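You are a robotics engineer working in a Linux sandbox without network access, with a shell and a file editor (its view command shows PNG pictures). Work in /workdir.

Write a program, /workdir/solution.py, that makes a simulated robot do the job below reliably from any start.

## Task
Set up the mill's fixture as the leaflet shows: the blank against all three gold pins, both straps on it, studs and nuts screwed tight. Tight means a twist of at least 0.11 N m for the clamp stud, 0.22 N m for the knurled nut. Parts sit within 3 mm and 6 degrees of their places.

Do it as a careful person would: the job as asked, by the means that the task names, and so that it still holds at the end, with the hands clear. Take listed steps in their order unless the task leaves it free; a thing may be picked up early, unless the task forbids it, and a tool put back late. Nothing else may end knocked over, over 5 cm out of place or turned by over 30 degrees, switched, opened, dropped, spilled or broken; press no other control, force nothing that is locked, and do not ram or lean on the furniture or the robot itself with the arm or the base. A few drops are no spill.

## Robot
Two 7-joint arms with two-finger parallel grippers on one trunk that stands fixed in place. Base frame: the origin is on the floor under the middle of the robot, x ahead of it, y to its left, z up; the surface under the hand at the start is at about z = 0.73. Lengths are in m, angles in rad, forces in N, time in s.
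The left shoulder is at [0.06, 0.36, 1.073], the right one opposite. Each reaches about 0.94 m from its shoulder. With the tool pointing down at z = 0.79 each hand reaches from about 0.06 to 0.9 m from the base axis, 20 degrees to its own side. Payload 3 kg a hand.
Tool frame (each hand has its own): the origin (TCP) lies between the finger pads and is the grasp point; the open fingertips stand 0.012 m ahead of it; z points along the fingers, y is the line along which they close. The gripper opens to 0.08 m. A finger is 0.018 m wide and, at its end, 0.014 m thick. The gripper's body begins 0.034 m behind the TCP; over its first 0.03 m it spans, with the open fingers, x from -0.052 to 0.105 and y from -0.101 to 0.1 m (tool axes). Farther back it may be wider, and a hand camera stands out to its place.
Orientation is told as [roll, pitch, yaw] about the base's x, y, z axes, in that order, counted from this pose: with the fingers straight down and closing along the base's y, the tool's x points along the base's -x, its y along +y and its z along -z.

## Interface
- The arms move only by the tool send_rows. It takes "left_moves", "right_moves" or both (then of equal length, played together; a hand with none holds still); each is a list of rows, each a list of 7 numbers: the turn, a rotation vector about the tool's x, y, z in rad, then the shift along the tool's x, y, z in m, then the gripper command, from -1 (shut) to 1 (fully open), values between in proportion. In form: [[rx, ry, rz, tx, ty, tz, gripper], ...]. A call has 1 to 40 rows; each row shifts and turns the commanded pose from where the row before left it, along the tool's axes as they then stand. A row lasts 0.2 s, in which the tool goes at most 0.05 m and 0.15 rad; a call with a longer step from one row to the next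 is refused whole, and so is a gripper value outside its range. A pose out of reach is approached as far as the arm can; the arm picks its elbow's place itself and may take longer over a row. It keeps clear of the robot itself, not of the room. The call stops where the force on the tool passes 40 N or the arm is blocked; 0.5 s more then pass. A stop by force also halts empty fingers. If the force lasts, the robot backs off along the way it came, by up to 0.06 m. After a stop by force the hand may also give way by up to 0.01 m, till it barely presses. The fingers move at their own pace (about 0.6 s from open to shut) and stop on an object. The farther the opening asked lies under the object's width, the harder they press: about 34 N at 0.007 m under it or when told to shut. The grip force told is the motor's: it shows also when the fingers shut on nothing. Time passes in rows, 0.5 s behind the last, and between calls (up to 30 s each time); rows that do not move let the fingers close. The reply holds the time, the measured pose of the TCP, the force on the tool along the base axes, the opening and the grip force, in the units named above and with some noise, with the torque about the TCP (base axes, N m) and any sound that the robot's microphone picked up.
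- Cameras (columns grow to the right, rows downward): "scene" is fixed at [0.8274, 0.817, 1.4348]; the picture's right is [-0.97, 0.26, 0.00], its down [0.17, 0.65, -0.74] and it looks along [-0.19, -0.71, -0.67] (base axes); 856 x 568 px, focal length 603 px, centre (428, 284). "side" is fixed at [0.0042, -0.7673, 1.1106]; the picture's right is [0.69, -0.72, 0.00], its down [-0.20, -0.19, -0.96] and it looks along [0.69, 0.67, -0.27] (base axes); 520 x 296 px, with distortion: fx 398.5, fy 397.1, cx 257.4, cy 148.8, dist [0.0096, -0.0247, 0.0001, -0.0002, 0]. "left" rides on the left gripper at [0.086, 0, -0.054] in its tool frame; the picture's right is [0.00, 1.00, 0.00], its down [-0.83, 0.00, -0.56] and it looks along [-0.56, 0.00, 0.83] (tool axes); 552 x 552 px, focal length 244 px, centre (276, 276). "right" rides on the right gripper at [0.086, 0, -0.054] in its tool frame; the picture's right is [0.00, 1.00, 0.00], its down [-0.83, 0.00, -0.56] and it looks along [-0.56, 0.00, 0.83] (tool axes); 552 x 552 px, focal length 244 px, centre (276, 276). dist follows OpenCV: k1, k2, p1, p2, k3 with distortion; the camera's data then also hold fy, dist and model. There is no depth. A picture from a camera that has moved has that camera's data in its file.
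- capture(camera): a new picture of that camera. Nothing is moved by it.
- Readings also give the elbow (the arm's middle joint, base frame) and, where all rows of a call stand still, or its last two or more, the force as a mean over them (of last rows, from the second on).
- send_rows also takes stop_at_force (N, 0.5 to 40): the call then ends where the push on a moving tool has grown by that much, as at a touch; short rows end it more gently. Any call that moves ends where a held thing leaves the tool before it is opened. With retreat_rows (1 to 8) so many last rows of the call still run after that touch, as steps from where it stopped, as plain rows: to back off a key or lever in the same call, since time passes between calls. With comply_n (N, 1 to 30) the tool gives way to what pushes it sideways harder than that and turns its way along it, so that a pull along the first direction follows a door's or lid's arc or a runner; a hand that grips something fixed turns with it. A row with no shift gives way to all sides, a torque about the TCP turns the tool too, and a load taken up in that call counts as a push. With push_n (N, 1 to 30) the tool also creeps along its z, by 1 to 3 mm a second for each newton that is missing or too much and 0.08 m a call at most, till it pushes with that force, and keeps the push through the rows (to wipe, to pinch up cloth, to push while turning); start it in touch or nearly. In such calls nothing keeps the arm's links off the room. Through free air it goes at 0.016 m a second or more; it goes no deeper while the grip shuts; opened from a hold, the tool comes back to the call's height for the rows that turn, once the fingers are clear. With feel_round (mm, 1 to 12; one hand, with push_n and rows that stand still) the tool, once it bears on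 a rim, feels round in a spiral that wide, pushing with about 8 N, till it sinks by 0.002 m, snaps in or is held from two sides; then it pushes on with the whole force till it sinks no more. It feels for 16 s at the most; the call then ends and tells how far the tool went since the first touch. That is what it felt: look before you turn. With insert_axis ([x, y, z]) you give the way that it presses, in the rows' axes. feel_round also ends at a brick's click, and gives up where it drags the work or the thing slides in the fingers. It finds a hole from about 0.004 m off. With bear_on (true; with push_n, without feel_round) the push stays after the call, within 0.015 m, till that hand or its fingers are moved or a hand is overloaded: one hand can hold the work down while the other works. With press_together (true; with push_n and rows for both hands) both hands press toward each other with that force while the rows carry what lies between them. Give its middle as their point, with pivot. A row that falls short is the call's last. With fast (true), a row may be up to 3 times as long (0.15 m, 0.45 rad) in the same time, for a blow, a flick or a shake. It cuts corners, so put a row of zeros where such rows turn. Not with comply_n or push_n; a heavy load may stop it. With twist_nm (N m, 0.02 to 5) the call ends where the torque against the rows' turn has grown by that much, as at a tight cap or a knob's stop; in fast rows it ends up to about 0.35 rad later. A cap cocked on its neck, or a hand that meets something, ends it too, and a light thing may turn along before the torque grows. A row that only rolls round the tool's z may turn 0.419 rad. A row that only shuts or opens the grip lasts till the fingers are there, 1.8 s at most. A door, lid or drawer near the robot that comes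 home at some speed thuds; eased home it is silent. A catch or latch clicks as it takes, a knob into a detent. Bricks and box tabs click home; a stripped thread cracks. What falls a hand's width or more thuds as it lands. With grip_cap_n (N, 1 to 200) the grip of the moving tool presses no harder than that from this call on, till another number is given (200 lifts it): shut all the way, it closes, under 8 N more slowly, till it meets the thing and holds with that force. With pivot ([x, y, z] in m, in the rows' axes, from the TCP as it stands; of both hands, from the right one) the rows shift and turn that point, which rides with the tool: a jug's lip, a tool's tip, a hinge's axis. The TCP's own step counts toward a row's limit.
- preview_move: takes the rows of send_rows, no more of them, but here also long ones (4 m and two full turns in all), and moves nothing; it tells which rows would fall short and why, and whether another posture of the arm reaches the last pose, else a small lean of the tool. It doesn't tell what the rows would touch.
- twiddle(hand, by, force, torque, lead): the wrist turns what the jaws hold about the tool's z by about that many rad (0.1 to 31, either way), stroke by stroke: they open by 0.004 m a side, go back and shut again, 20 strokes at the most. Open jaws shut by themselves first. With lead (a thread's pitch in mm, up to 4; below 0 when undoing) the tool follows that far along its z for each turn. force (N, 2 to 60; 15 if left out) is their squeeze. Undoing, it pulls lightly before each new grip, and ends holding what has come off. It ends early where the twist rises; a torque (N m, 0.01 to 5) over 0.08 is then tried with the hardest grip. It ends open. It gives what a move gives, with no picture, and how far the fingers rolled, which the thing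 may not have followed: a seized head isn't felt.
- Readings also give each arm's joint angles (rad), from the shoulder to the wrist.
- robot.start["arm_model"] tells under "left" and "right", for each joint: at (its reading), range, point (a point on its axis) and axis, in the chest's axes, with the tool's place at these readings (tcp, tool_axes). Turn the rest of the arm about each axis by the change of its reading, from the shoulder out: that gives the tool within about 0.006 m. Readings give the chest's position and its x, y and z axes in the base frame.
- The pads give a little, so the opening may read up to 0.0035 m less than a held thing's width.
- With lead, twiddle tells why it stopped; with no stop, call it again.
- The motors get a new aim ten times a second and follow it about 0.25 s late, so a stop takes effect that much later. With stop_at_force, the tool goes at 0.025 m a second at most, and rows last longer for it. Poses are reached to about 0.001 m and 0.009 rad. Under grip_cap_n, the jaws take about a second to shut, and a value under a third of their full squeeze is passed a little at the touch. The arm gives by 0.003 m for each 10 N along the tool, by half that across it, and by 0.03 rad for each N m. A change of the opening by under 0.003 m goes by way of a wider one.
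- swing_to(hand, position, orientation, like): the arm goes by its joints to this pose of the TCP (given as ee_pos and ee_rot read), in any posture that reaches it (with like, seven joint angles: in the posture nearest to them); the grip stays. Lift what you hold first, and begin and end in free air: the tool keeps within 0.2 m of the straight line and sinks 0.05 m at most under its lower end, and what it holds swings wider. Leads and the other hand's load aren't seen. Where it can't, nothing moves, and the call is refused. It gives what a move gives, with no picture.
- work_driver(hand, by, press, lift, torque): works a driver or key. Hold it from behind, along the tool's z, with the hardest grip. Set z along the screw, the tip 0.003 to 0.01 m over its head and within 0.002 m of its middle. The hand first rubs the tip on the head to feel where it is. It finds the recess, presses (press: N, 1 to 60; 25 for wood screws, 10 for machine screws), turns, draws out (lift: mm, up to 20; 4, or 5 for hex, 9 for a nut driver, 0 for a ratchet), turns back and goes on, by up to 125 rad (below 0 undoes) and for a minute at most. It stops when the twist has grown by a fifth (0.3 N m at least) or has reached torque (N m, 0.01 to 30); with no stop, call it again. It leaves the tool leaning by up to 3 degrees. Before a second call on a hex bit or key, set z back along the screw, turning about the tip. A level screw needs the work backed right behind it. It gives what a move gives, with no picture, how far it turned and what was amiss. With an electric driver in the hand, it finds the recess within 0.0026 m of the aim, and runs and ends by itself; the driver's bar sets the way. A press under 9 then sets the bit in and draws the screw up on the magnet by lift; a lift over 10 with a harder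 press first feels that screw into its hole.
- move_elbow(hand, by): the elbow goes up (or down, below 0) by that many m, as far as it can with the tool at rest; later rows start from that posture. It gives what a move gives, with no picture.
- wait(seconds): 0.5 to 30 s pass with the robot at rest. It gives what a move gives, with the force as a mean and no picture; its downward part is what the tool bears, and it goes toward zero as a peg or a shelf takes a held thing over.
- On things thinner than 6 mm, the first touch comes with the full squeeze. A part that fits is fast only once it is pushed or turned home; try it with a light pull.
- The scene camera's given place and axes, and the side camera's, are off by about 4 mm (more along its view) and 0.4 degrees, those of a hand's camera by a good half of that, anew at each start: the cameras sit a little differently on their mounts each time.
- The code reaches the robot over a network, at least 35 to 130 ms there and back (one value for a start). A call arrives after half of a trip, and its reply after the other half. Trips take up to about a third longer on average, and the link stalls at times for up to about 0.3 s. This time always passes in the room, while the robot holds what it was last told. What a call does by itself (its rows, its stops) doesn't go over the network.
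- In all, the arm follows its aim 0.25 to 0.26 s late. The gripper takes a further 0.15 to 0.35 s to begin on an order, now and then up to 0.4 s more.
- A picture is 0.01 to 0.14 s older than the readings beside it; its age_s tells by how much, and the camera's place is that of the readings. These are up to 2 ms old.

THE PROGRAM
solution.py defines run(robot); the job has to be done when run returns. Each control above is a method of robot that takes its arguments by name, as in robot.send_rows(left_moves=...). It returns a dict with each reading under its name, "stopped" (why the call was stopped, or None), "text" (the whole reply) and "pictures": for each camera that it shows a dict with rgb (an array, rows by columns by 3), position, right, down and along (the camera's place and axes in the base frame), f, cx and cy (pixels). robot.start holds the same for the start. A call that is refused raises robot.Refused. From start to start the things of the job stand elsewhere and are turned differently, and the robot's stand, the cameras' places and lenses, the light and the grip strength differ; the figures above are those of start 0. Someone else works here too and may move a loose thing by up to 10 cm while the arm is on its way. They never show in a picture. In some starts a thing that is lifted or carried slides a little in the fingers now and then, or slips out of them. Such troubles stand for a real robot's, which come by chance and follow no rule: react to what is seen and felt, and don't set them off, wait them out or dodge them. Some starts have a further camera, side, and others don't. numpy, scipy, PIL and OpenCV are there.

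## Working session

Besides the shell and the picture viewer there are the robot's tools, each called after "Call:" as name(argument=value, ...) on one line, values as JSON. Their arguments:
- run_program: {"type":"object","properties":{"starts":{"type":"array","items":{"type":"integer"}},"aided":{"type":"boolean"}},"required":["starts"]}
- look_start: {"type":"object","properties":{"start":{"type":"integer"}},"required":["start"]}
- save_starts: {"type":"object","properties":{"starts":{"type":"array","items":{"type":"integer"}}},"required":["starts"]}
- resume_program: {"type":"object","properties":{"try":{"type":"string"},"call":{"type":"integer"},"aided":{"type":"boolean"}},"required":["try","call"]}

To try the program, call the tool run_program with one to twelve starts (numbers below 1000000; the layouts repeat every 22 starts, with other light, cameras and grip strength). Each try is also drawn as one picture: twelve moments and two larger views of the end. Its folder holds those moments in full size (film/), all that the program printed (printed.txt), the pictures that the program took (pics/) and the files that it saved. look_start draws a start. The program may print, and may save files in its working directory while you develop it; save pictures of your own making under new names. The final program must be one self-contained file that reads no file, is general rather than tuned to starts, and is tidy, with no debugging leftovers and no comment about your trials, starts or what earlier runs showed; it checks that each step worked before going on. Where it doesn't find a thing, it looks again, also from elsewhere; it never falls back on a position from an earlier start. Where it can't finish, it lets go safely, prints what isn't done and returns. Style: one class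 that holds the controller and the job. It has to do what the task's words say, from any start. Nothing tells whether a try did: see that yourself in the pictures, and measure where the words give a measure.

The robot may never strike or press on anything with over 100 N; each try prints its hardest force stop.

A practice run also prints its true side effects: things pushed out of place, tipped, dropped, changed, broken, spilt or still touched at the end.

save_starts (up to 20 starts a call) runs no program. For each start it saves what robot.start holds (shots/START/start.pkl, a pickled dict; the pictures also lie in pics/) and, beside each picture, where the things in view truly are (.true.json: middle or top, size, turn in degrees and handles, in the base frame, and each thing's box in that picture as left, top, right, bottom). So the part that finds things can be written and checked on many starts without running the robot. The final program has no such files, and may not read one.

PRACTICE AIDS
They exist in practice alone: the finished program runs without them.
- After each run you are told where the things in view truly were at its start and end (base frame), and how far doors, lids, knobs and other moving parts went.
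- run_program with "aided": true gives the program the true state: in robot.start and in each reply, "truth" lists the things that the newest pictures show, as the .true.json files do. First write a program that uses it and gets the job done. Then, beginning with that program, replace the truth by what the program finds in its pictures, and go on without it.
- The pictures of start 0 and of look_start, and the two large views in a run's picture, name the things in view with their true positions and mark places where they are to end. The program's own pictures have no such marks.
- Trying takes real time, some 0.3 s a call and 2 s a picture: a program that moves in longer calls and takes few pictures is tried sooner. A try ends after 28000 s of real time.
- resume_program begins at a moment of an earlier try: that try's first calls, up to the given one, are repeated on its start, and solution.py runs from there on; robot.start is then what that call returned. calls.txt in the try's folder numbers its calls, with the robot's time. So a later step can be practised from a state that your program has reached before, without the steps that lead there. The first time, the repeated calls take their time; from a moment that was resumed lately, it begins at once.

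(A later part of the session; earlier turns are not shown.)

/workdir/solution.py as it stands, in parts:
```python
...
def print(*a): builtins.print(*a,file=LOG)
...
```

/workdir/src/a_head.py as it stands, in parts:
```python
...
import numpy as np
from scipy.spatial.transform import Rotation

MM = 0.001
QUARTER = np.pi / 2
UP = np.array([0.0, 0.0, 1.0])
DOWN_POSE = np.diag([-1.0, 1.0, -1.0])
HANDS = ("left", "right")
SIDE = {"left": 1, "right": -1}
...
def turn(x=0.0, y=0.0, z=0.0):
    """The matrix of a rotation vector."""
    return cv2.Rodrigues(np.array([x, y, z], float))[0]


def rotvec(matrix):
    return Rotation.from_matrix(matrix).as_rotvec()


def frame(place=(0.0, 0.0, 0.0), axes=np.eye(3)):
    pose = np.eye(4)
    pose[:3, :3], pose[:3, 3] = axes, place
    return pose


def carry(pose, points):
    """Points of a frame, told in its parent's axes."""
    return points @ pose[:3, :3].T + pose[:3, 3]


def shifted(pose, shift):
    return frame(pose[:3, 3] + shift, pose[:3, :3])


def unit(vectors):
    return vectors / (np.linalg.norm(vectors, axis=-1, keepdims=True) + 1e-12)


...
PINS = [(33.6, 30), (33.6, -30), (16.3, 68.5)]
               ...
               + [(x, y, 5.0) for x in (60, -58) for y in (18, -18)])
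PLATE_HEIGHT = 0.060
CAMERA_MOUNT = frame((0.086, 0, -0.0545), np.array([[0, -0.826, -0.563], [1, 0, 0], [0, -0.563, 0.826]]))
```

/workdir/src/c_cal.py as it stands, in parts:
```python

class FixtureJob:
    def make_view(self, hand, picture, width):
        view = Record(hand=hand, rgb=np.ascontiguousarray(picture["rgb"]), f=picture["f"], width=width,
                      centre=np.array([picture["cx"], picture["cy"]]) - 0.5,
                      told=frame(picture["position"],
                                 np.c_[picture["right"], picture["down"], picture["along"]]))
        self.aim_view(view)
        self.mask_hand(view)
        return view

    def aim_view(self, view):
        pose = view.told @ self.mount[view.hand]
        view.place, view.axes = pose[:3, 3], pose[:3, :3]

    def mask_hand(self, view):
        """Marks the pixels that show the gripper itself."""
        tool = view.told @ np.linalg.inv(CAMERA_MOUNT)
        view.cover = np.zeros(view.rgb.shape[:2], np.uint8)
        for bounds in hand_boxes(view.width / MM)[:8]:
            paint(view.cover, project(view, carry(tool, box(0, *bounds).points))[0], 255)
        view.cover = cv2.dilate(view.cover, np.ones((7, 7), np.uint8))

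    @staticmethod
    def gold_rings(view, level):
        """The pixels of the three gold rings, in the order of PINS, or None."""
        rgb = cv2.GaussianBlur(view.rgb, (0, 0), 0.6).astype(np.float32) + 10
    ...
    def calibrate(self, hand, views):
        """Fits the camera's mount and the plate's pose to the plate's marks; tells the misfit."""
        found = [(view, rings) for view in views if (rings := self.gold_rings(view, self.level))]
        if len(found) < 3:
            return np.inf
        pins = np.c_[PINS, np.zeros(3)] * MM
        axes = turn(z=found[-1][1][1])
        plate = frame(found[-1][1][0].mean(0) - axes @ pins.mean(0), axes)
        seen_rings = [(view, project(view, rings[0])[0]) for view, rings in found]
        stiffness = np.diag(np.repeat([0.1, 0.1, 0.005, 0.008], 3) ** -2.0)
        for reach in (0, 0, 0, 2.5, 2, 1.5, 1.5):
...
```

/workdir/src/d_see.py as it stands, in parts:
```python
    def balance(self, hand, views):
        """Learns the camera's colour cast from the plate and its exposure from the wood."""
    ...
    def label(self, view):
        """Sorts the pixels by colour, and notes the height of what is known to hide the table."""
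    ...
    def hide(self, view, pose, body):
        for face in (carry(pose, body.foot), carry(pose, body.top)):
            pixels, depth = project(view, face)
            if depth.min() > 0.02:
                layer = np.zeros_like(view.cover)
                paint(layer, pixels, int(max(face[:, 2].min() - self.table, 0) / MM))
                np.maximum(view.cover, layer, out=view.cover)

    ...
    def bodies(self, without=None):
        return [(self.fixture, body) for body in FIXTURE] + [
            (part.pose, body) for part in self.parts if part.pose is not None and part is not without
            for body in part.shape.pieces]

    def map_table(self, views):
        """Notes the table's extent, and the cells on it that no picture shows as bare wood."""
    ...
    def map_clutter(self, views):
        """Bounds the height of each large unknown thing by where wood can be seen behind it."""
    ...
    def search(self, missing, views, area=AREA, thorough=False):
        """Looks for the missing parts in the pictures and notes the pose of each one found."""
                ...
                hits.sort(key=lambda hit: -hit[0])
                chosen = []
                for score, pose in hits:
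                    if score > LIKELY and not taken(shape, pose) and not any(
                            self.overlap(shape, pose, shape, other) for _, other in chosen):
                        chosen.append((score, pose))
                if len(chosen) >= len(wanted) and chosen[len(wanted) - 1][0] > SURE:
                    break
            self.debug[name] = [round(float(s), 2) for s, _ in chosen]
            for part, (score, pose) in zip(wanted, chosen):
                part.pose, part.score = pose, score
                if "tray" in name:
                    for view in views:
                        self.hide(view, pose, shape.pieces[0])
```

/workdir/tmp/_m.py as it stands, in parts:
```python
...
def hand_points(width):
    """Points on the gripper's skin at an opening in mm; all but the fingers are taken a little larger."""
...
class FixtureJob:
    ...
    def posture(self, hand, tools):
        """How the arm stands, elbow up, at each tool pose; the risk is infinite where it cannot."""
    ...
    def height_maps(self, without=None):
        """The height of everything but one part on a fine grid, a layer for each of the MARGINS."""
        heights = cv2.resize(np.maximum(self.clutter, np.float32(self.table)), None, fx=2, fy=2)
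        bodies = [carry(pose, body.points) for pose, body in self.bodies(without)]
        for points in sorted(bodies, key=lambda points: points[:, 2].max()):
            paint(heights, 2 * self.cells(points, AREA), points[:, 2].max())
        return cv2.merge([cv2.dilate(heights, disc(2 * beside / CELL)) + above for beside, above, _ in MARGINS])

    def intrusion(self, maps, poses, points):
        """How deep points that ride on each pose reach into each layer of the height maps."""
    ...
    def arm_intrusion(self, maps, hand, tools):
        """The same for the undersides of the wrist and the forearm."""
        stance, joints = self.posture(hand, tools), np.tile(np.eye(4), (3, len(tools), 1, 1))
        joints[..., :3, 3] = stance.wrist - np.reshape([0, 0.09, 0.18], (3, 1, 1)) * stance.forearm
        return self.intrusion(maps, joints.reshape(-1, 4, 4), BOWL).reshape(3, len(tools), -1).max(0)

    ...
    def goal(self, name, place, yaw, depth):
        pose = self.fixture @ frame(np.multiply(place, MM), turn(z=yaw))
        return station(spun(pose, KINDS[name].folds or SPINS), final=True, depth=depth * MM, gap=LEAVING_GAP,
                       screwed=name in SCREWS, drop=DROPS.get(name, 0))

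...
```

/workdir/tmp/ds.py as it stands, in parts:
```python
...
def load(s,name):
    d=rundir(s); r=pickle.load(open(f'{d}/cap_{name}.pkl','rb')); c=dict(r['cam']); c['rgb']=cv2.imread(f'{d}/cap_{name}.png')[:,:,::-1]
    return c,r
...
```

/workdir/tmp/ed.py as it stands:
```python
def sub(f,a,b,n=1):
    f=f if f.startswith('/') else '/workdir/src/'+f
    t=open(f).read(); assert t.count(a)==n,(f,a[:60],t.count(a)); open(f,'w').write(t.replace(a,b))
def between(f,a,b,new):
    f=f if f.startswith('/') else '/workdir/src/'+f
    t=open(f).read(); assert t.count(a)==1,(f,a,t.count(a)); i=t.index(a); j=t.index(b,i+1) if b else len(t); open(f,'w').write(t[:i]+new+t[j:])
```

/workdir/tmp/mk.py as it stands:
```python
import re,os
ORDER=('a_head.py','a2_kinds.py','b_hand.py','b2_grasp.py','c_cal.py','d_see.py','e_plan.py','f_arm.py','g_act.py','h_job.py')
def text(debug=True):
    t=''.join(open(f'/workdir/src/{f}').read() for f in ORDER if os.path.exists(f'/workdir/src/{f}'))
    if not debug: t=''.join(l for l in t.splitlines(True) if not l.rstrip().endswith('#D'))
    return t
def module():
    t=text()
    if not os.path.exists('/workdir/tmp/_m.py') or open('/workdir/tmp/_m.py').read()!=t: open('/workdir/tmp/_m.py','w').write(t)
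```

```bash
cd /workdir/src; python - <<'E'
import sys; sys.path.insert(0,'/workdir/tmp')
from ed import *
sub('c_cal.py','class FixtureJob:\n','''class FixtureJob:
    def __init__(self, robot):
        self.robot, self.state = robot, robot.start
        self.shoulder = {hand: np.add(robot.start["arm_model"][hand]["point"][0], robot.start["chest position"])
                         for hand in HANDS}
        self.aim = {hand: self.tool(hand) for hand in HANDS}
        self.samples = dict.fromkeys(HANDS, 1)
        self.opening = dict.fromkeys(HANDS, 80)
        self.mount = {hand: np.eye(4) for hand in HANDS}
        self.plate, self.gains = {}, {}
        self.table, self.fixture, self.active = TABLE_GUESS, None, None
        self.bench, self.covered, self.clutter = None, None, np.zeros(GRID, np.float32)
        self.parts = [Record(name=name, shape=shape, pose=None, score=0, goal=None, inspected=False)
                      for name, shape in KINDS.items() for _ in range(shape.count)]

    # Cameras

''')
sub('c_cal.py','self.gold_rings(view, self.level)','self.gold_rings(view, self.table + PLATE_HEIGHT)')
sub('a_head.py','PLATE_HEIGHT = 0.060\n','PLATE_HEIGHT, TABLE_GUESS = 0.060, 0.73\n')
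sub('d_see.py','''        return [(self.fixture, body) for body in FIXTURE] + [
''','''        return [(self.fixture, body) for body in FIXTURE if self.fixture is not None] + [
''')
sub('d_see.py','''            self.debug[name] = [round(float(s), 2) for s, _ in chosen]
''','''            log("search", name, [round(float(s), 2) for s, _ in chosen])  #D
''')
sub('a_head.py','from scipy.spatial.transform import Rotation\n','''from scipy.spatial.transform import Rotation
import sys; sys.path.insert(0, "/workdir/dev"); from dbg import *  #D
''')
E
cat > ../dev/dbg.py <<'E'
import numpy as np, cv2, os, time, pickle
_S={'f':None,'job':None,'n':0}
np.set_printoptions(suppress=True,precision=2,linewidth=200)
def log(*a):
    j=_S['job']
    if j is None: return
    if _S['f'] is None: _S['f']=open('log.txt','w',buffering=1); _S['t0']=time.time()
    print('%4d %6.1f %5.0f %4.0f'%(_S['n'],j.state['clock'],time.time()-_S['t0'],time.process_time()),*[('%.2f'%x if isinstance(x,(float,np.floating)) else x) for x in a],file=_S['f'])
class Counted:
    def __init__(s,r): s.r=r; s.start=r.start; s.Refused=r.Refused
    def __getattr__(s,k):
        f=getattr(s.r,k)
        def g(**kw):
            _S['n']+=1; r=f(**kw)
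            if r.get('stopped') or 'ound' in r.get('text','') and k!='capture':
                log('   ..',k,{a:b for a,b in kw.items() if 'moves' not in a},'|',' '.join(l for l in r['text'].split('\n') if not l.startswith(('left_','right_','chest','clock')))[:300])
            return r
        return g
def attach(j):
    _S['job']=j; j.robot=Counted(j.robot)
def keep(name,**k):
    pickle.dump(k,open('%04d_%s.pkl'%(_S['n'],name),'wb'))
def keep_view(name,v,**k):
    cv2.imwrite('%04d_%s.png'%(_S['n'],name),v.rgb[:,:,::-1])
    keep(name,view={a:b for a,b in vars(v).items() if a not in('rgb','cover','labels','field')},**k)
FIELDS=('aim','samples','opening','mount','plate','gains','table','fixture','active','bench','covered','clutter')
def checkpoint(j,name='cp'):
    import zlib
    d={k:getattr(j,k) for k in FIELDS}; d['parts']=[{k:v for k,v in vars(p).items() if k!='shape'} for p in j.parts]
    open('%04d_%s.z'%(_S['n'],name),'wb').write(zlib.compress(pickle.dumps(d)))
def restore(j,fn):
    import zlib
    d=pickle.loads(zlib.decompress(open(fn,'rb').read()))
    for p,q in zip(j.parts,d.pop('parts')): vars(p).update(q)
    vars(j).update(d); _S['n']=int(os.path.basename(fn)[:4])
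E
cat > f_arm.py <<'E'

    # Moving

    def tool(self, hand):
        axes = Rotation.from_euler("xyz", self.state[f"{hand}_ee_rot"]).as_matrix() @ DOWN_POSE
        return frame(self.state[f"{hand}_ee_pos"], axes)

    def width(self, hand):
        return self.state[f"{hand}_width"] / MM

    def note(self, hand, reply, aimed=None):
        """Keeps track of the commanded pose, round which the measured one scatters."""
        self.state = reply
        if aimed is None or reply["stopped"]:
            self.aim[hand], self.samples[hand] = self.tool(hand), 0
        elif np.abs(aimed - self.aim[hand]).max() > 2 * MM:
            error = np.linalg.solve(aimed, self.tool(hand))
            self.samples[hand] = 1 if np.linalg.norm(error[:3, 3]) > 3 * MM else min(self.samples[hand] + 1, 4)
            share = 1 / self.samples[hand]
            self.aim[hand] = aimed @ frame(share * error[:3, 3], turn(*share * rotvec(error[:3, :3])))
        else:
            self.aim[hand] = aimed

    def send(self, hand, poses, opening=None, **options):
        """Takes the tool through poses, a row for each; tells why it stopped early, if it did."""
        self.opening[hand] = self.opening[hand] if opening is None else min(opening, 80)
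        for first in range(0, len(poses), 40):
            chain = [self.aim[hand], *poses[first:first + 40]]
            steps = [np.linalg.solve(*pair) for pair in zip(chain, chain[1:])]
            rows = np.round([[*rotvec(step[:3, :3]), *step[:3, 3], self.opening[hand] / 40 - 1] for step in steps], 6)
            reply = self.robot.send_rows(**{f"{hand}_moves": rows.tolist()}, **options)
            self.note(hand, reply, None if "push_n" in options else chain[-1])
            if reply["stopped"]:
                break
        return self.state["stopped"]

    def grip(self, hand, opening, **options):
        self.send(hand, [self.aim[hand]], opening, **options)

    def line(self, hand, start, goal, step=0.04):
        """Poses that lead straight from one to another, with the wrist turning the way that it can."""
        ends = []
        for pose, roll in zip((start, goal), self.posture(hand, np.array([start, goal])).roll):
            lean = unit(np.cross(pose[:3, 2], UP)) * np.arccos(np.clip(-pose[2, 2], -1, 1))
            yaw = rotvec(turn(*-lean) @ pose[:3, :3] @ DOWN_POSE)[2]
            rough = np.arctan2(*(pose[:3, 3] - self.shoulder[hand])[1::-1]) + SIDE[hand] * roll
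            ends.append(np.r_[pose[:3, 3], lean[:2], rough + (yaw - rough + np.pi) % (2 * np.pi) - np.pi])
        change = np.abs(ends[1] - ends[0])
        count = int(max(np.linalg.norm(change[:3]) / step, (np.hypot(*change[3:5]) + change[5]) / 0.135)) + 1
        return [frame(at[:3], turn(*at[3:5]) @ turn(z=at[5]) @ DOWN_POSE) for at in np.linspace(*ends, count + 1)[1:]]

    def straight(self, hand, goal, step=0.02, **options):
        return self.send(hand, self.line(hand, self.aim[hand], goal, step), **options)

    def rise(self, hand, height, **options):
        return self.straight(hand, shifted(self.aim[hand], height * UP), **options)

    def headroom(self, hand, tools, load=None):
        """How far each tool pose has to rise for the hand and its load to pass well over everything."""
        maps = self.height_maps(load)
        points = hand_points(max(self.opening[hand], round(self.width(hand), -1)))
        if load:
            points = np.vstack([points, carry(load.held, load.shape.points)])
        depths = np.maximum(self.intrusion(maps, tools, points), self.arm_intrusion(maps, hand, tools))
        return np.maximum(depths[:, -1], self.table + 0.07 - (tools[:, 2, :3] @ points.T).min(1) - tools[:, 2, 3]) + 0.015

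    def travel(self, hand, goal, opening=None, load=None):
        """Rises, crosses over everything on the way and comes down to the goal; the other hand makes room."""
        if self.active not in (hand, None):
            self.park(self.active)
        self.active = hand
        if opening is not None:
            self.opening[hand] = opening
        start = self.aim[hand]
        way = np.array([start, *self.line(hand, start, goal, 0.02)])
        level = (way[:, 2, 3] + self.headroom(hand, way, load)).max()
        over = [shifted(pose, UP * max(level - pose[2, 3], 0)) for pose in (start, goal)]
        poses = (self.line(hand, start, over[0], 0.03) + [over[0]] + self.line(hand, *over) + [over[1]]
                 + self.line(hand, over[1], goal, 0.02) + [goal])
        stopped = self.send(hand, poses)
        log("  travel", hand, goal[:3, 3] * 1000, "level %.3f" % level, len(poses), "err", (self.tool(hand) - goal)[:3, 3] * 1000, rotvec(self.tool(hand)[:3, :3] @ goal[:3, :3].T) * 100, np.array(self.state[hand + "_joint angles"]))  #D
        return not stopped and np.abs(self.tool(hand) - goal).max() < 0.03

    def park(self, hand):
        self.active = None
        self.travel(hand, frame((0.40, 0.50 * SIDE[hand], self.table + 0.32), DOWN_POSE))
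        self.active = None

    # Looking

    def look(self, hand):
        view = self.make_view(hand, self.robot.capture(camera=hand)["pictures"][hand], self.width(hand) * MM)
        if hand in self.gains:
            self.label(view)
            for part in self.parts:
                if "tray" in part.name and part.pose is not None:
                    self.hide(view, part.pose, part.shape.pieces[0])
        return view

    def viewpoint(self, hand, point, lean, yaw, distance):
        """A tool pose from which the hand's camera sees a point; lean and yaw count from the arm's line."""
        toward = unit((point - self.shoulder[hand]) * [1, 1, 0])
        axes = turn(z=np.arctan2(toward[1], toward[0])) @ turn(y=-lean) @ turn(z=yaw) @ DOWN_POSE
        sight = unit(CAMERA_MOUNT[:3, 2] - 0.15 * CAMERA_MOUNT[:3, 1])
        tool = frame(point - axes @ (distance * sight + CAMERA_MOUNT[:3, 3]), axes)
        tools = np.array([shifted(tool, -back * toward) for back in np.arange(0, 0.4, 0.01)])
        tools[:, 2, 3] += np.maximum(self.headroom(hand, tools), 0)
        return tools[(self.posture(hand, tools).risk < 0.5).argmax()]

    def sweep(self, hand, yaw=0.0):
        """Pictures of the hand's half of the table."""
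        views = []
        for x, pitch, y in [(0.55, 0.2, y) for y in (0.1, 0.32, 0.54)] + [(0.745, 0, y) for y in (0.54, 0.32, 0.1)]:
            axes = turn(z=yaw * SIDE[hand]) @ turn(y=pitch) @ DOWN_POSE
            self.travel(hand, frame((x, y * SIDE[hand], self.table + 0.25), axes), 80)
            views.append(self.look(hand))
        return views

    def get_bearings(self):
        """Finds the fixture, calibrates both hand cameras on it, and maps the table."""
        self.park("right")
        views = {hand: self.sweep(hand) for hand in HANDS}
        rings = [found for hand in HANDS for view in views[hand]
                 if (found := self.gold_rings(view, self.table + PLATE_HEIGHT))]
        if not rings:
            raise RuntimeError("the fixture was not found")
        middle = np.median([found[0].mean(0) for found in rings], axis=0) - np.r_[np.mean(PINS, axis=0), 0] * MM
        for hand in reversed(HANDS):
            for lean, yaw in ((0, 0), (0.3, 0), (0, 1.3), (0.35, 1.3), (0.35, -1.3), (0, -1.3)):
                tool = self.viewpoint(hand, middle, lean, yaw, 0.21)
                self.travel(hand, shifted(tool, UP * max(middle[2] + 0.09 - tool[2, 3], 0)))
                views[hand].append(self.look(hand))
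            misfit = self.calibrate(hand, views[hand])
            log("calibrated", hand, misfit, self.plate[hand][:3, 3] * 1000, self.mount[hand][:3, 3] * 1000)  #D
            if misfit > 0.7:
                raise RuntimeError(f"the {hand} camera could not be calibrated on the fixture")
        left, right = self.plate.values()
        self.fixture = frame((left[:3, 3] + right[:3, 3]) / 2, left[:3, :3])
        self.table = self.fixture[2, 3] - PLATE_HEIGHT
        for hand in HANDS:
            self.balance(hand, views[hand])
            for view in views[hand]:
                self.label(view)
        views = views["left"] + views["right"]
        self.map_table(views)
        self.search(self.parts, views)
        self.map_clutter(views)
E
cat > ../dev/e2.py <<'E'

def run(robot):
    cv2.setNumThreads(1)
    j=FixtureJob(robot); attach(j)
    j.get_bearings(); checkpoint(j)
    for p in j.parts: log(p.name,None if p.pose is None else carry(p.pose,p.shape.middle)*1000,p.score)
    h='left'
    j.travel(h,frame((.6,.45,.92),DOWN_POSE))
    def ok(T):
        s=np.linalg.solve(j.aim[h],T)
        r=j.robot.preview_move(left_moves=[[*map(float,rotvec(s[:3,:3])),*map(float,s[:3,3]),1]])
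        return 'every row is in reach' in r['text'],r['text']
    for z,lean,side in ((.75,0,0),(.85,0,0),(.76,.5,0),(.76,.4,.4)):
        lo,hi=.74,.95
        for _ in range(7):
            m=(lo+hi)/2; T=frame((.06+m,.36,z),turn(side,-lean,0)@DOWN_POSE); o,t=ok(T)
            if o: lo=m
            else: hi=m; last=t
        T=frame((.06+lo,.36,z),turn(side,-lean,0)@DOWN_POSE)
        log('reach',z,lean,side,'%.4f'%lo,'span %.4f'%np.linalg.norm(j.posture(h,T[None]).wrist[0]-j.shoulder[h]),last[:300])
    for m in (.77,.78,.79,.795,.80,.805,.81):
        T=frame((.06+m*np.cos(.15),.36+m*np.sin(.15),.87),DOWN_POSE); j.travel(h,T); log('span %.4f'%np.linalg.norm(j.posture(h,T[None]).wrist[0]-j.shoulder[h]),j.state['left_ft_force'])
E
cat > ../tmp/build.py <<'E'
import sys; sys.path.insert(0,'/workdir/tmp'); import mk
a=sys.argv[1] if len(sys.argv)>1 else ''
t=mk.text(a!='final')
if a and a!='final': t+=open(f'/workdir/dev/{a}.py').read()
open('/workdir/solution.py','w').write(t); compile(t,'s','exec'); print(len(t.splitlines()),'lines')
E
python ../tmp/build.py e2
```

```text
1119 lines
```

Call:
run_program(starts=[9])

```text
start 9: the program ran to its end; ended at 120 s after 87 calls; force stops 0; side effects: none; picture: runs/012_start9/film.png
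truly, at the start (base frame, m): rest button middle [0.463, 0.316, 0.743], turned 40.0 degrees; locating pin middle [0.617, 0.469, 0.752], turned 140.0 degrees; rest button middle [0.447, 0.148, 0.743], turned 80.0 degrees; locating pin middle [0.58, 0.304, 0.76], turned -90.0 degrees; rest button middle [0.488, 0.368, 0.743], turned 109.0 degrees; locating pin middle [0.58, 0.256, 0.76], turned -90.0 degrees; datum ball middle [0.72, 0.042, 0.755], turned -162.0 degrees; setting block middle [0.743, -0.258, 0.746], turned 130.0 degrees; flat blank middle [0.53, -0.212, 0.744], turned 2.0 degrees; heel post middle [0.446, 0.401, 0.757], turned -16.0 degrees; toe strap middle [0.59, -0.313, 0.737], turned -23.0 degrees; thick washer middle [0.68, -0.243, 0.752], turned -90.0 degrees; heel post middle [0.844, 0.332, 0.757], turned 8.0 degrees; toe strap middle [0.501, -0.465, 0.737], turned -129.0 degrees; thick washer middle [0.68, -0.289, 0.752], turned -90.0 degrees; clamp stud middle [0.632, 0.352, 0.782], turned -90.0 degrees
truly, at the end (base frame, m): rest button middle [0.463, 0.316, 0.743], turned 40.0 degrees; locating pin middle [0.617, 0.469, 0.752], turned 140.0 degrees; rest button middle [0.447, 0.148, 0.743], turned 80.0 degrees; locating pin middle [0.58, 0.304, 0.76], turned -90.0 degrees; rest button middle [0.488, 0.368, 0.743], turned 109.0 degrees; locating pin middle [0.58, 0.256, 0.76], turned -90.0 degrees; datum ball middle [0.72, 0.042, 0.755], turned -162.0 degrees; setting block middle [0.743, -0.258, 0.746], turned 130.0 degrees; flat blank middle [0.53, -0.212, 0.744], turned 2.0 degrees; heel post middle [0.446, 0.401, 0.757], turned -16.0 degrees; toe strap middle [0.59, -0.313, 0.737], turned -23.0 degrees; thick washer middle [0.68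, -0.243, 0.752], turned -90.0 degrees; heel post middle [0.844, 0.332, 0.757], turned 8.0 degrees; toe strap middle [0.501, -0.465, 0.737], turned -129.0 degrees; thick washer middle [0.68, -0.289, 0.752], turned -90.0 degrees; clamp stud middle [0.632, 0.352, 0.782], turned -90.0 degrees
```

```bash
cd /workdir/runs/012_start9; cat log.txt | cut -c1-420; tail -3 calls.txt | cut -c1-200; ls
```

```text
   1    3.6     0    0   travel right [ 400. -500. 1050.] level 0.827 15 err [-0.8  0.2 -0.1] [0. 0. 0.] [-0.01 -0.58 -0.36  2.65 -0.23  1.04 -0.2 ]
   2    6.2     3    0   travel left [550. 100. 980.] level 0.829 10 err [ 0.3 -0.6  0.3] [-0.2  -0.    0.04] [0.28 0.22 0.19 2.   0.06 1.1  0.44]
   4    9.1     7    0   travel left [550. 320. 980.] level 0.829 11 err [-0.7 -0.8  1.4] [-0.2  -0.    0.04] [0.06 0.05 0.02 2.22 0.02 1.07 0.07]
   6   11.9    11    0   travel left [550. 540. 980.] level 0.829 11 err [ 1.8 -0.1  0. ] [ 0.39 -0.1  -0.08] [-0.16  0.14 -0.18  2.11 -0.05  1.08 -0.31]
   8   14.6    15    1   travel left [745. 540. 980.] level 0.829 10 err [-1.1  1.   1.6] [ 0.   0.5 -0.2] [-0.17  0.58 -0.12  1.47  0.07  1.1  -0.3 ]
  10   17.5    19    1   travel left [745. 320. 980.] level 0.827 11 err [-1.2 -0.1  0.5] [ 0.  -0.3  0. ] [ 0.09  0.5  -0.04  1.61  0.02  1.03  0.04]
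  12   20.4    22    1   travel left [745. 100. 980.] level 0.827 11 err [ 0.  -0.4 -2.1] [ 0.  -0.3  0. ] [ 0.34  0.67  0.03  1.33 -0.02  1.14  0.37]
  14   24.9    27    1   travel left [ 400.  500. 1050.] level 0.827 19 err [ 1.9 -0.6  1.6] [ 0.2  0.2 -0.2] [-0.06 -0.56 -0.31  2.64 -0.19  1.04 -0.23]
  15   28.6    31    1   travel right [ 550. -100.  980.] level 0.829 16 err [-2.2 -1.   2.1] [ 0.29 -0.1  -0.06] [0.38 0.21 0.09 2.01 0.08 1.1  0.42]
  17   31.5    34    1   travel right [ 550. -320.  980.] level 0.829 11 err [ 2.8  1.7 -1. ] [-0.29 -0.    0.16] [ 0.16  0.07 -0.08  2.21  0.02  1.07  0.07]
  19   34.4    37    1   travel right [ 550. -540.  980.] level 0.829 11 err [0.9 0.5 0.2] [-0.29 -0.    0.16] [-0.07  0.14 -0.27  2.11 -0.04  1.08 -0.32]
  21   37.1    40    1   travel right [ 745. -540.  980.] level 0.829 10 err [-1.  -0.2 -0.8] [ 0.2  0.5 -0.4] [-0.06  0.59 -0.25  1.47  0.15  1.1  -0.34]
  23   39.9    44    1   travel right [ 745. -320.  980.] level 0.827 11 err [-1.  -1.8  0.9] [-0.3 -0.4 -0.3] [ 0.2   0.5  -0.17  1.6   0.09  1.04  0.01]
  25   42.8    47    1   travel right [ 745. -100.  980.] level 0.827 11 err [ 0.2 -0.5 -0.6] [ 0.1 -0.2 -0.3] [ 0.42  0.67 -0.09  1.33  0.06  1.14  0.34]
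  27   45.6    50    1   travel right [611.76 -20.95 924.65] level 0.827 10 err [-1.16 -1.35  2.15] [0. 0. 0.] [ 0.54  0.45  0.01  1.83 -0.01  0.86  0.  ]
  29   47.9    53    1   travel right [578.06 -41.66 917.09] level 0.829 8 err [-1.36 -0.34  0.51] [ 0.  -0.   0.1] [ 0.54  0.29  0.01  2.22 -0.01  0.33  0.01]
  31   52.0    57    1   travel right [617.66 -23.24 924.65] level 0.833 17 err [-0.26 -0.76  0.35] [0.67 0.19 0.3 ] [ 0.32  0.48  0.25  1.8  -0.14  0.87 -1.22]
  33   54.3    59    1   travel right [578.39 -47.36 916.01] level 0.845 8 err [-0.29 -0.04  0.69] [-0.37  0.22 -0.04] [ 0.3   0.29  0.22  2.26 -0.2   0.26 -1.16]
  35   60.0    65    1   travel right [573.12 -38.78 916.01] level 0.845 25 err [ 0.08 -0.02  0.99] [-0.32  0.42  0.13] [ 0.89  0.3  -0.31  2.25  0.27  0.26  1.11]
  37   62.2    68    1   travel right [612.39 -14.66 924.65] level 0.845 8 err [-0.79 -0.64  0.25] [-0.14 -0.15  0.2 ] [ 0.86  0.49 -0.34  1.8   0.2   0.88  1.18]
  38   62.2    69    2 calibrated right 0.33 [615.13 -20.59 791.1 ] [ 0.63 -0.3   5.29]
  39   67.0    73    2   travel right [ 400. -500. 1050.] level 0.827 19 err [ 0.4  2.9 -2.3] [ 0.2  0.4 -0. ] [ 0.39 -0.71 -0.72  2.63 -0.49  1.13  0.03]
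  40   71.6    79    2   travel left [611.89 -15.28 924.65] level 0.827 20 err [1.91 0.98 0.55] [ 0.05 -0.28  0.54] [ 0.47  0.52  0.14  1.72 -0.09  0.9   0.06]
  42   73.9    81    2   travel left [579.19   6.97 917.09] level 0.829 8 err [1.11 1.53 0.11] [ 0.27  0.06 -0.  ] [ 0.45  0.35  0.14  2.14 -0.12  0.36  0.08]
  44   77.9    85    2   travel left [612.23 -21.59 924.65] level 0.833 17 err [ 0.07  0.99 -1.45] [-0.15 -0.13  0.04] [ 0.67  0.53 -0.08  1.71  0.05  0.9   1.28]
  46   80.2    88    2   travel left [574.12   4.33 916.01] level 0.845 8 err [ 0.58 -0.23 -1.61] [-0.08  0.58  0.3 ] [ 0.68  0.34 -0.07  2.18  0.07  0.28  1.26]
  48   85.9    95    2   travel left [579.78  12.66 916.01] level 0.845 25 err [ 0.42  0.24 -1.21] [ 0.21 -0.26 -0.28] [ 0.12  0.38  0.44  2.17 -0.45  0.3  -0.99]
  50   88.2    99    2   travel left [617.89 -13.27 924.65] level 0.845 8 err [ 0.01 -0.23 -0.95] [ 0.19 -0.06 -0.16] [ 0.2   0.58  0.46  1.7  -0.3   0.93 -1.13]
  51   88.2   100    2 calibrated left 0.35 [614.38 -19.83 789.98] [-1.33 -2.72 -5.57]
  51   88.2   101    3 search wide tray [0.77, 0.34, 0.32]
  51   88.2   101    4 search narrow tray [0.76, 0.37]
  51   88.2   106    9 search blank [0.78, 0.28]
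  51   88.2   107   10 search strap [0.78, 0.78]
  51   88.2   108   10 search block [0.68]
  51   88.2   108   11 search nut [0.79, 0.78]
  51   88.2   108   11 search post [0.84, 0.76]
  51   88.2   109   11 search pin [0.77, 0.76, 0.75, 0.29]
  51   88.2   109   12 search button [0.83, 0.78, 0.7, 0.28]
  51   88.2   110   12 search stud [0.61, 0.6]
  51   88.2   110   13 search ball [0.57]
  51   88.2   111   13 search washer [0.68, 0.67]
  51   88.2   111   14 wide tray [580.04 279.92 738.77] 0.77
  51   88.2   111   14 narrow tray [ 679.96 -335.29  744.09] 0.76
  51   88.2   111   14 blank [ 530.07 -212.14  743.26] 0.78
  51   88.2   111   14 strap [ 590.97 -313.38  737.37] 0.78
  51   88.2   111   14 strap [ 501.54 -465.83  736.23] 0.78
  51   88.2   111   14 block [ 743.43 -258.39  746.42] 0.68
  51   88.2   111   14 nut [ 693.41 -362.54  753.09] 0.79
  51   88.2   111   14 nut [ 692.35 -441.56  752.7 ] 0.78
  51   88.2   111   14 post [843.34 331.67 755.34] 0.84
  51   88.2   111   14 post [445.72 401.28 757.61] 0.76
  51   88.2   111   14 pin [579.59 303.84 758.38] 0.77
  51   88.2   111   14 pin [579.99 256.06 758.81] 0.76
  51   88.2   111   14 pin [617.05 469.77 749.24] 0.75
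  51   88.2   111   14 button [445.97 147.87 741.9 ] 0.83
  51   88.2   111   14 button [462.5  315.81 741.84] 0.78
  51   88.2   111   14 button [488.05 368.11 741.95] 0.70
  51   88.2   111   14 stud [631.43 351.82 781.84] 0.61
  51   88.2   111   14 stud [631.37 303.77 781.79] 0.60
  51   88.2   111   14 ball [719.98  41.75 754.91] 0.57
  51   88.2   111   14 washer [ 680.36 -289.44  753.12] 0.68
  51   88.2   111   14 washer [ 680.36 -243.33  752.26] 0.67
  52  104.5   125   14   travel left [600. 450. 920.] level 0.856 20 err [1.5 0.  0.8] [ 0.3  0.3 -0.2] [-0.18  0.21  0.01  2.21 -0.01  0.72 -0.16]
  59  104.5   130   14 reach 0.75 0 0 0.8007 span 0.7220 left hand would fall short: row 1 (row 1: the arm is stretched; short by 0.005 m and 0.0 rad; no clear posture reaches the last pose from here; it does with the tool turned by [0.0, -0.524, 0.0] rad about the base axes)
  66  104.5   132   14 reach 0.85 0 0 0.8073 span 0.7193 left hand would fall short: row 1 (row 1: the arm is stretched; short by 0.003 m and 0.0 rad; no clear posture reaches the last pose from here; it does with the tool turned by [0.367, -0.367, 0.0] rad about the base axes)
  73  104.5   135   14 reach 0.76 0.50 0 0.8762 span 0.7208 left hand would fall short: row 1 (row 1: the arm is stretched; short by 0.004 m and 0.0 rad; no clear posture reaches the last pose from here)
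  80  104.5   139   14 reach 0.76 0.40 0.40 0.8581 span 0.7203 left hand would fall short: row 1 (row 1: the arm is stretched; short by 0.003 m and 0.0 rad; no clear posture reaches the last pose from here)
  81  109.1   142   14   travel left [821.35 475.07 870.  ] level 0.828 11 err [-1.45 -0.67  0.2 ] [0.  0.2 0. ] [-0.16  0.95  0.01  1.13 -0.01  1.07 -0.14]
  81  109.1   142   14 span 0.6819 [0.3, 0.6, 0.6]
  82  110.9   144   14   travel left [831.24 476.56 870.  ] level 0.828 6 err [-1.14  0.24 -0.1 ] [0.  0.2 0. ] [-0.16  1.    0.01  1.03 -0.01  1.11 -0.15]
  82  110.9   144   14 span 0.6919 [-0.6, -0.3, 0.1]
  83  112.7   146   14   travel left [841.13 478.06 870.  ] level 0.828 6 err [-0.53 -0.16 -0.3 ] [0.  0.2 0. ] [-0.15  1.07  0.01  0.91 -0.01  1.16 -0.15]
  83  112.7   146   14 span 0.7019 [0.0, -0.4, 0.0]
  84  114.5   147   14   travel left [846.07 478.8  870.  ] level 0.828 6 err [-0.87  0.3  -0.8 ] [0.  0.2 0. ] [-0.16  1.1   0.01  0.85 -0.01  1.19 -0.15]
  84  114.5   147   14 span 0.7069 [0.1, 0.7, -0.3]
  85  116.3   149   14   travel left [851.02 479.55 870.  ] level 0.828 6 err [-0.22 -0.05 -0.6 ] [0.  0.2 0. ] [-0.15  1.16  0.01  0.75 -0.01  1.24 -0.15]
  85  116.3   149   14 span 0.7119 [-0.3, -0.4, 0.0]
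  86  118.1   151   14   travel left [855.96 480.3  870.  ] level 0.828 6 err [-0.16 -0.6  -0.7 ] [0.  0.2 0. ] [-0.15  1.22  0.01  0.63 -0.01  1.29 -0.15]
  86  118.1   151   14 span 0.7169 [0.3, 0.2, 0.0]
  87  120.0   154   14   travel left [860.9  481.04 870.  ] level 0.828 6 err [-1.9   0.06  0.  ] [ 0.  -0.4  0. ] [-0.15  1.3   0.01  0.49 -0.01  1.35 -0.15]
  87  120.0   154   14 span 0.7219 [-0.3, 1.2, 0.0]
85 116.3 s send_rows
86 118.1 s send_rows
87 120.0 s send_rows
0051_cp.z
calls.txt
film
film.png
log.txt
pics
printed.txt
solution.py
```

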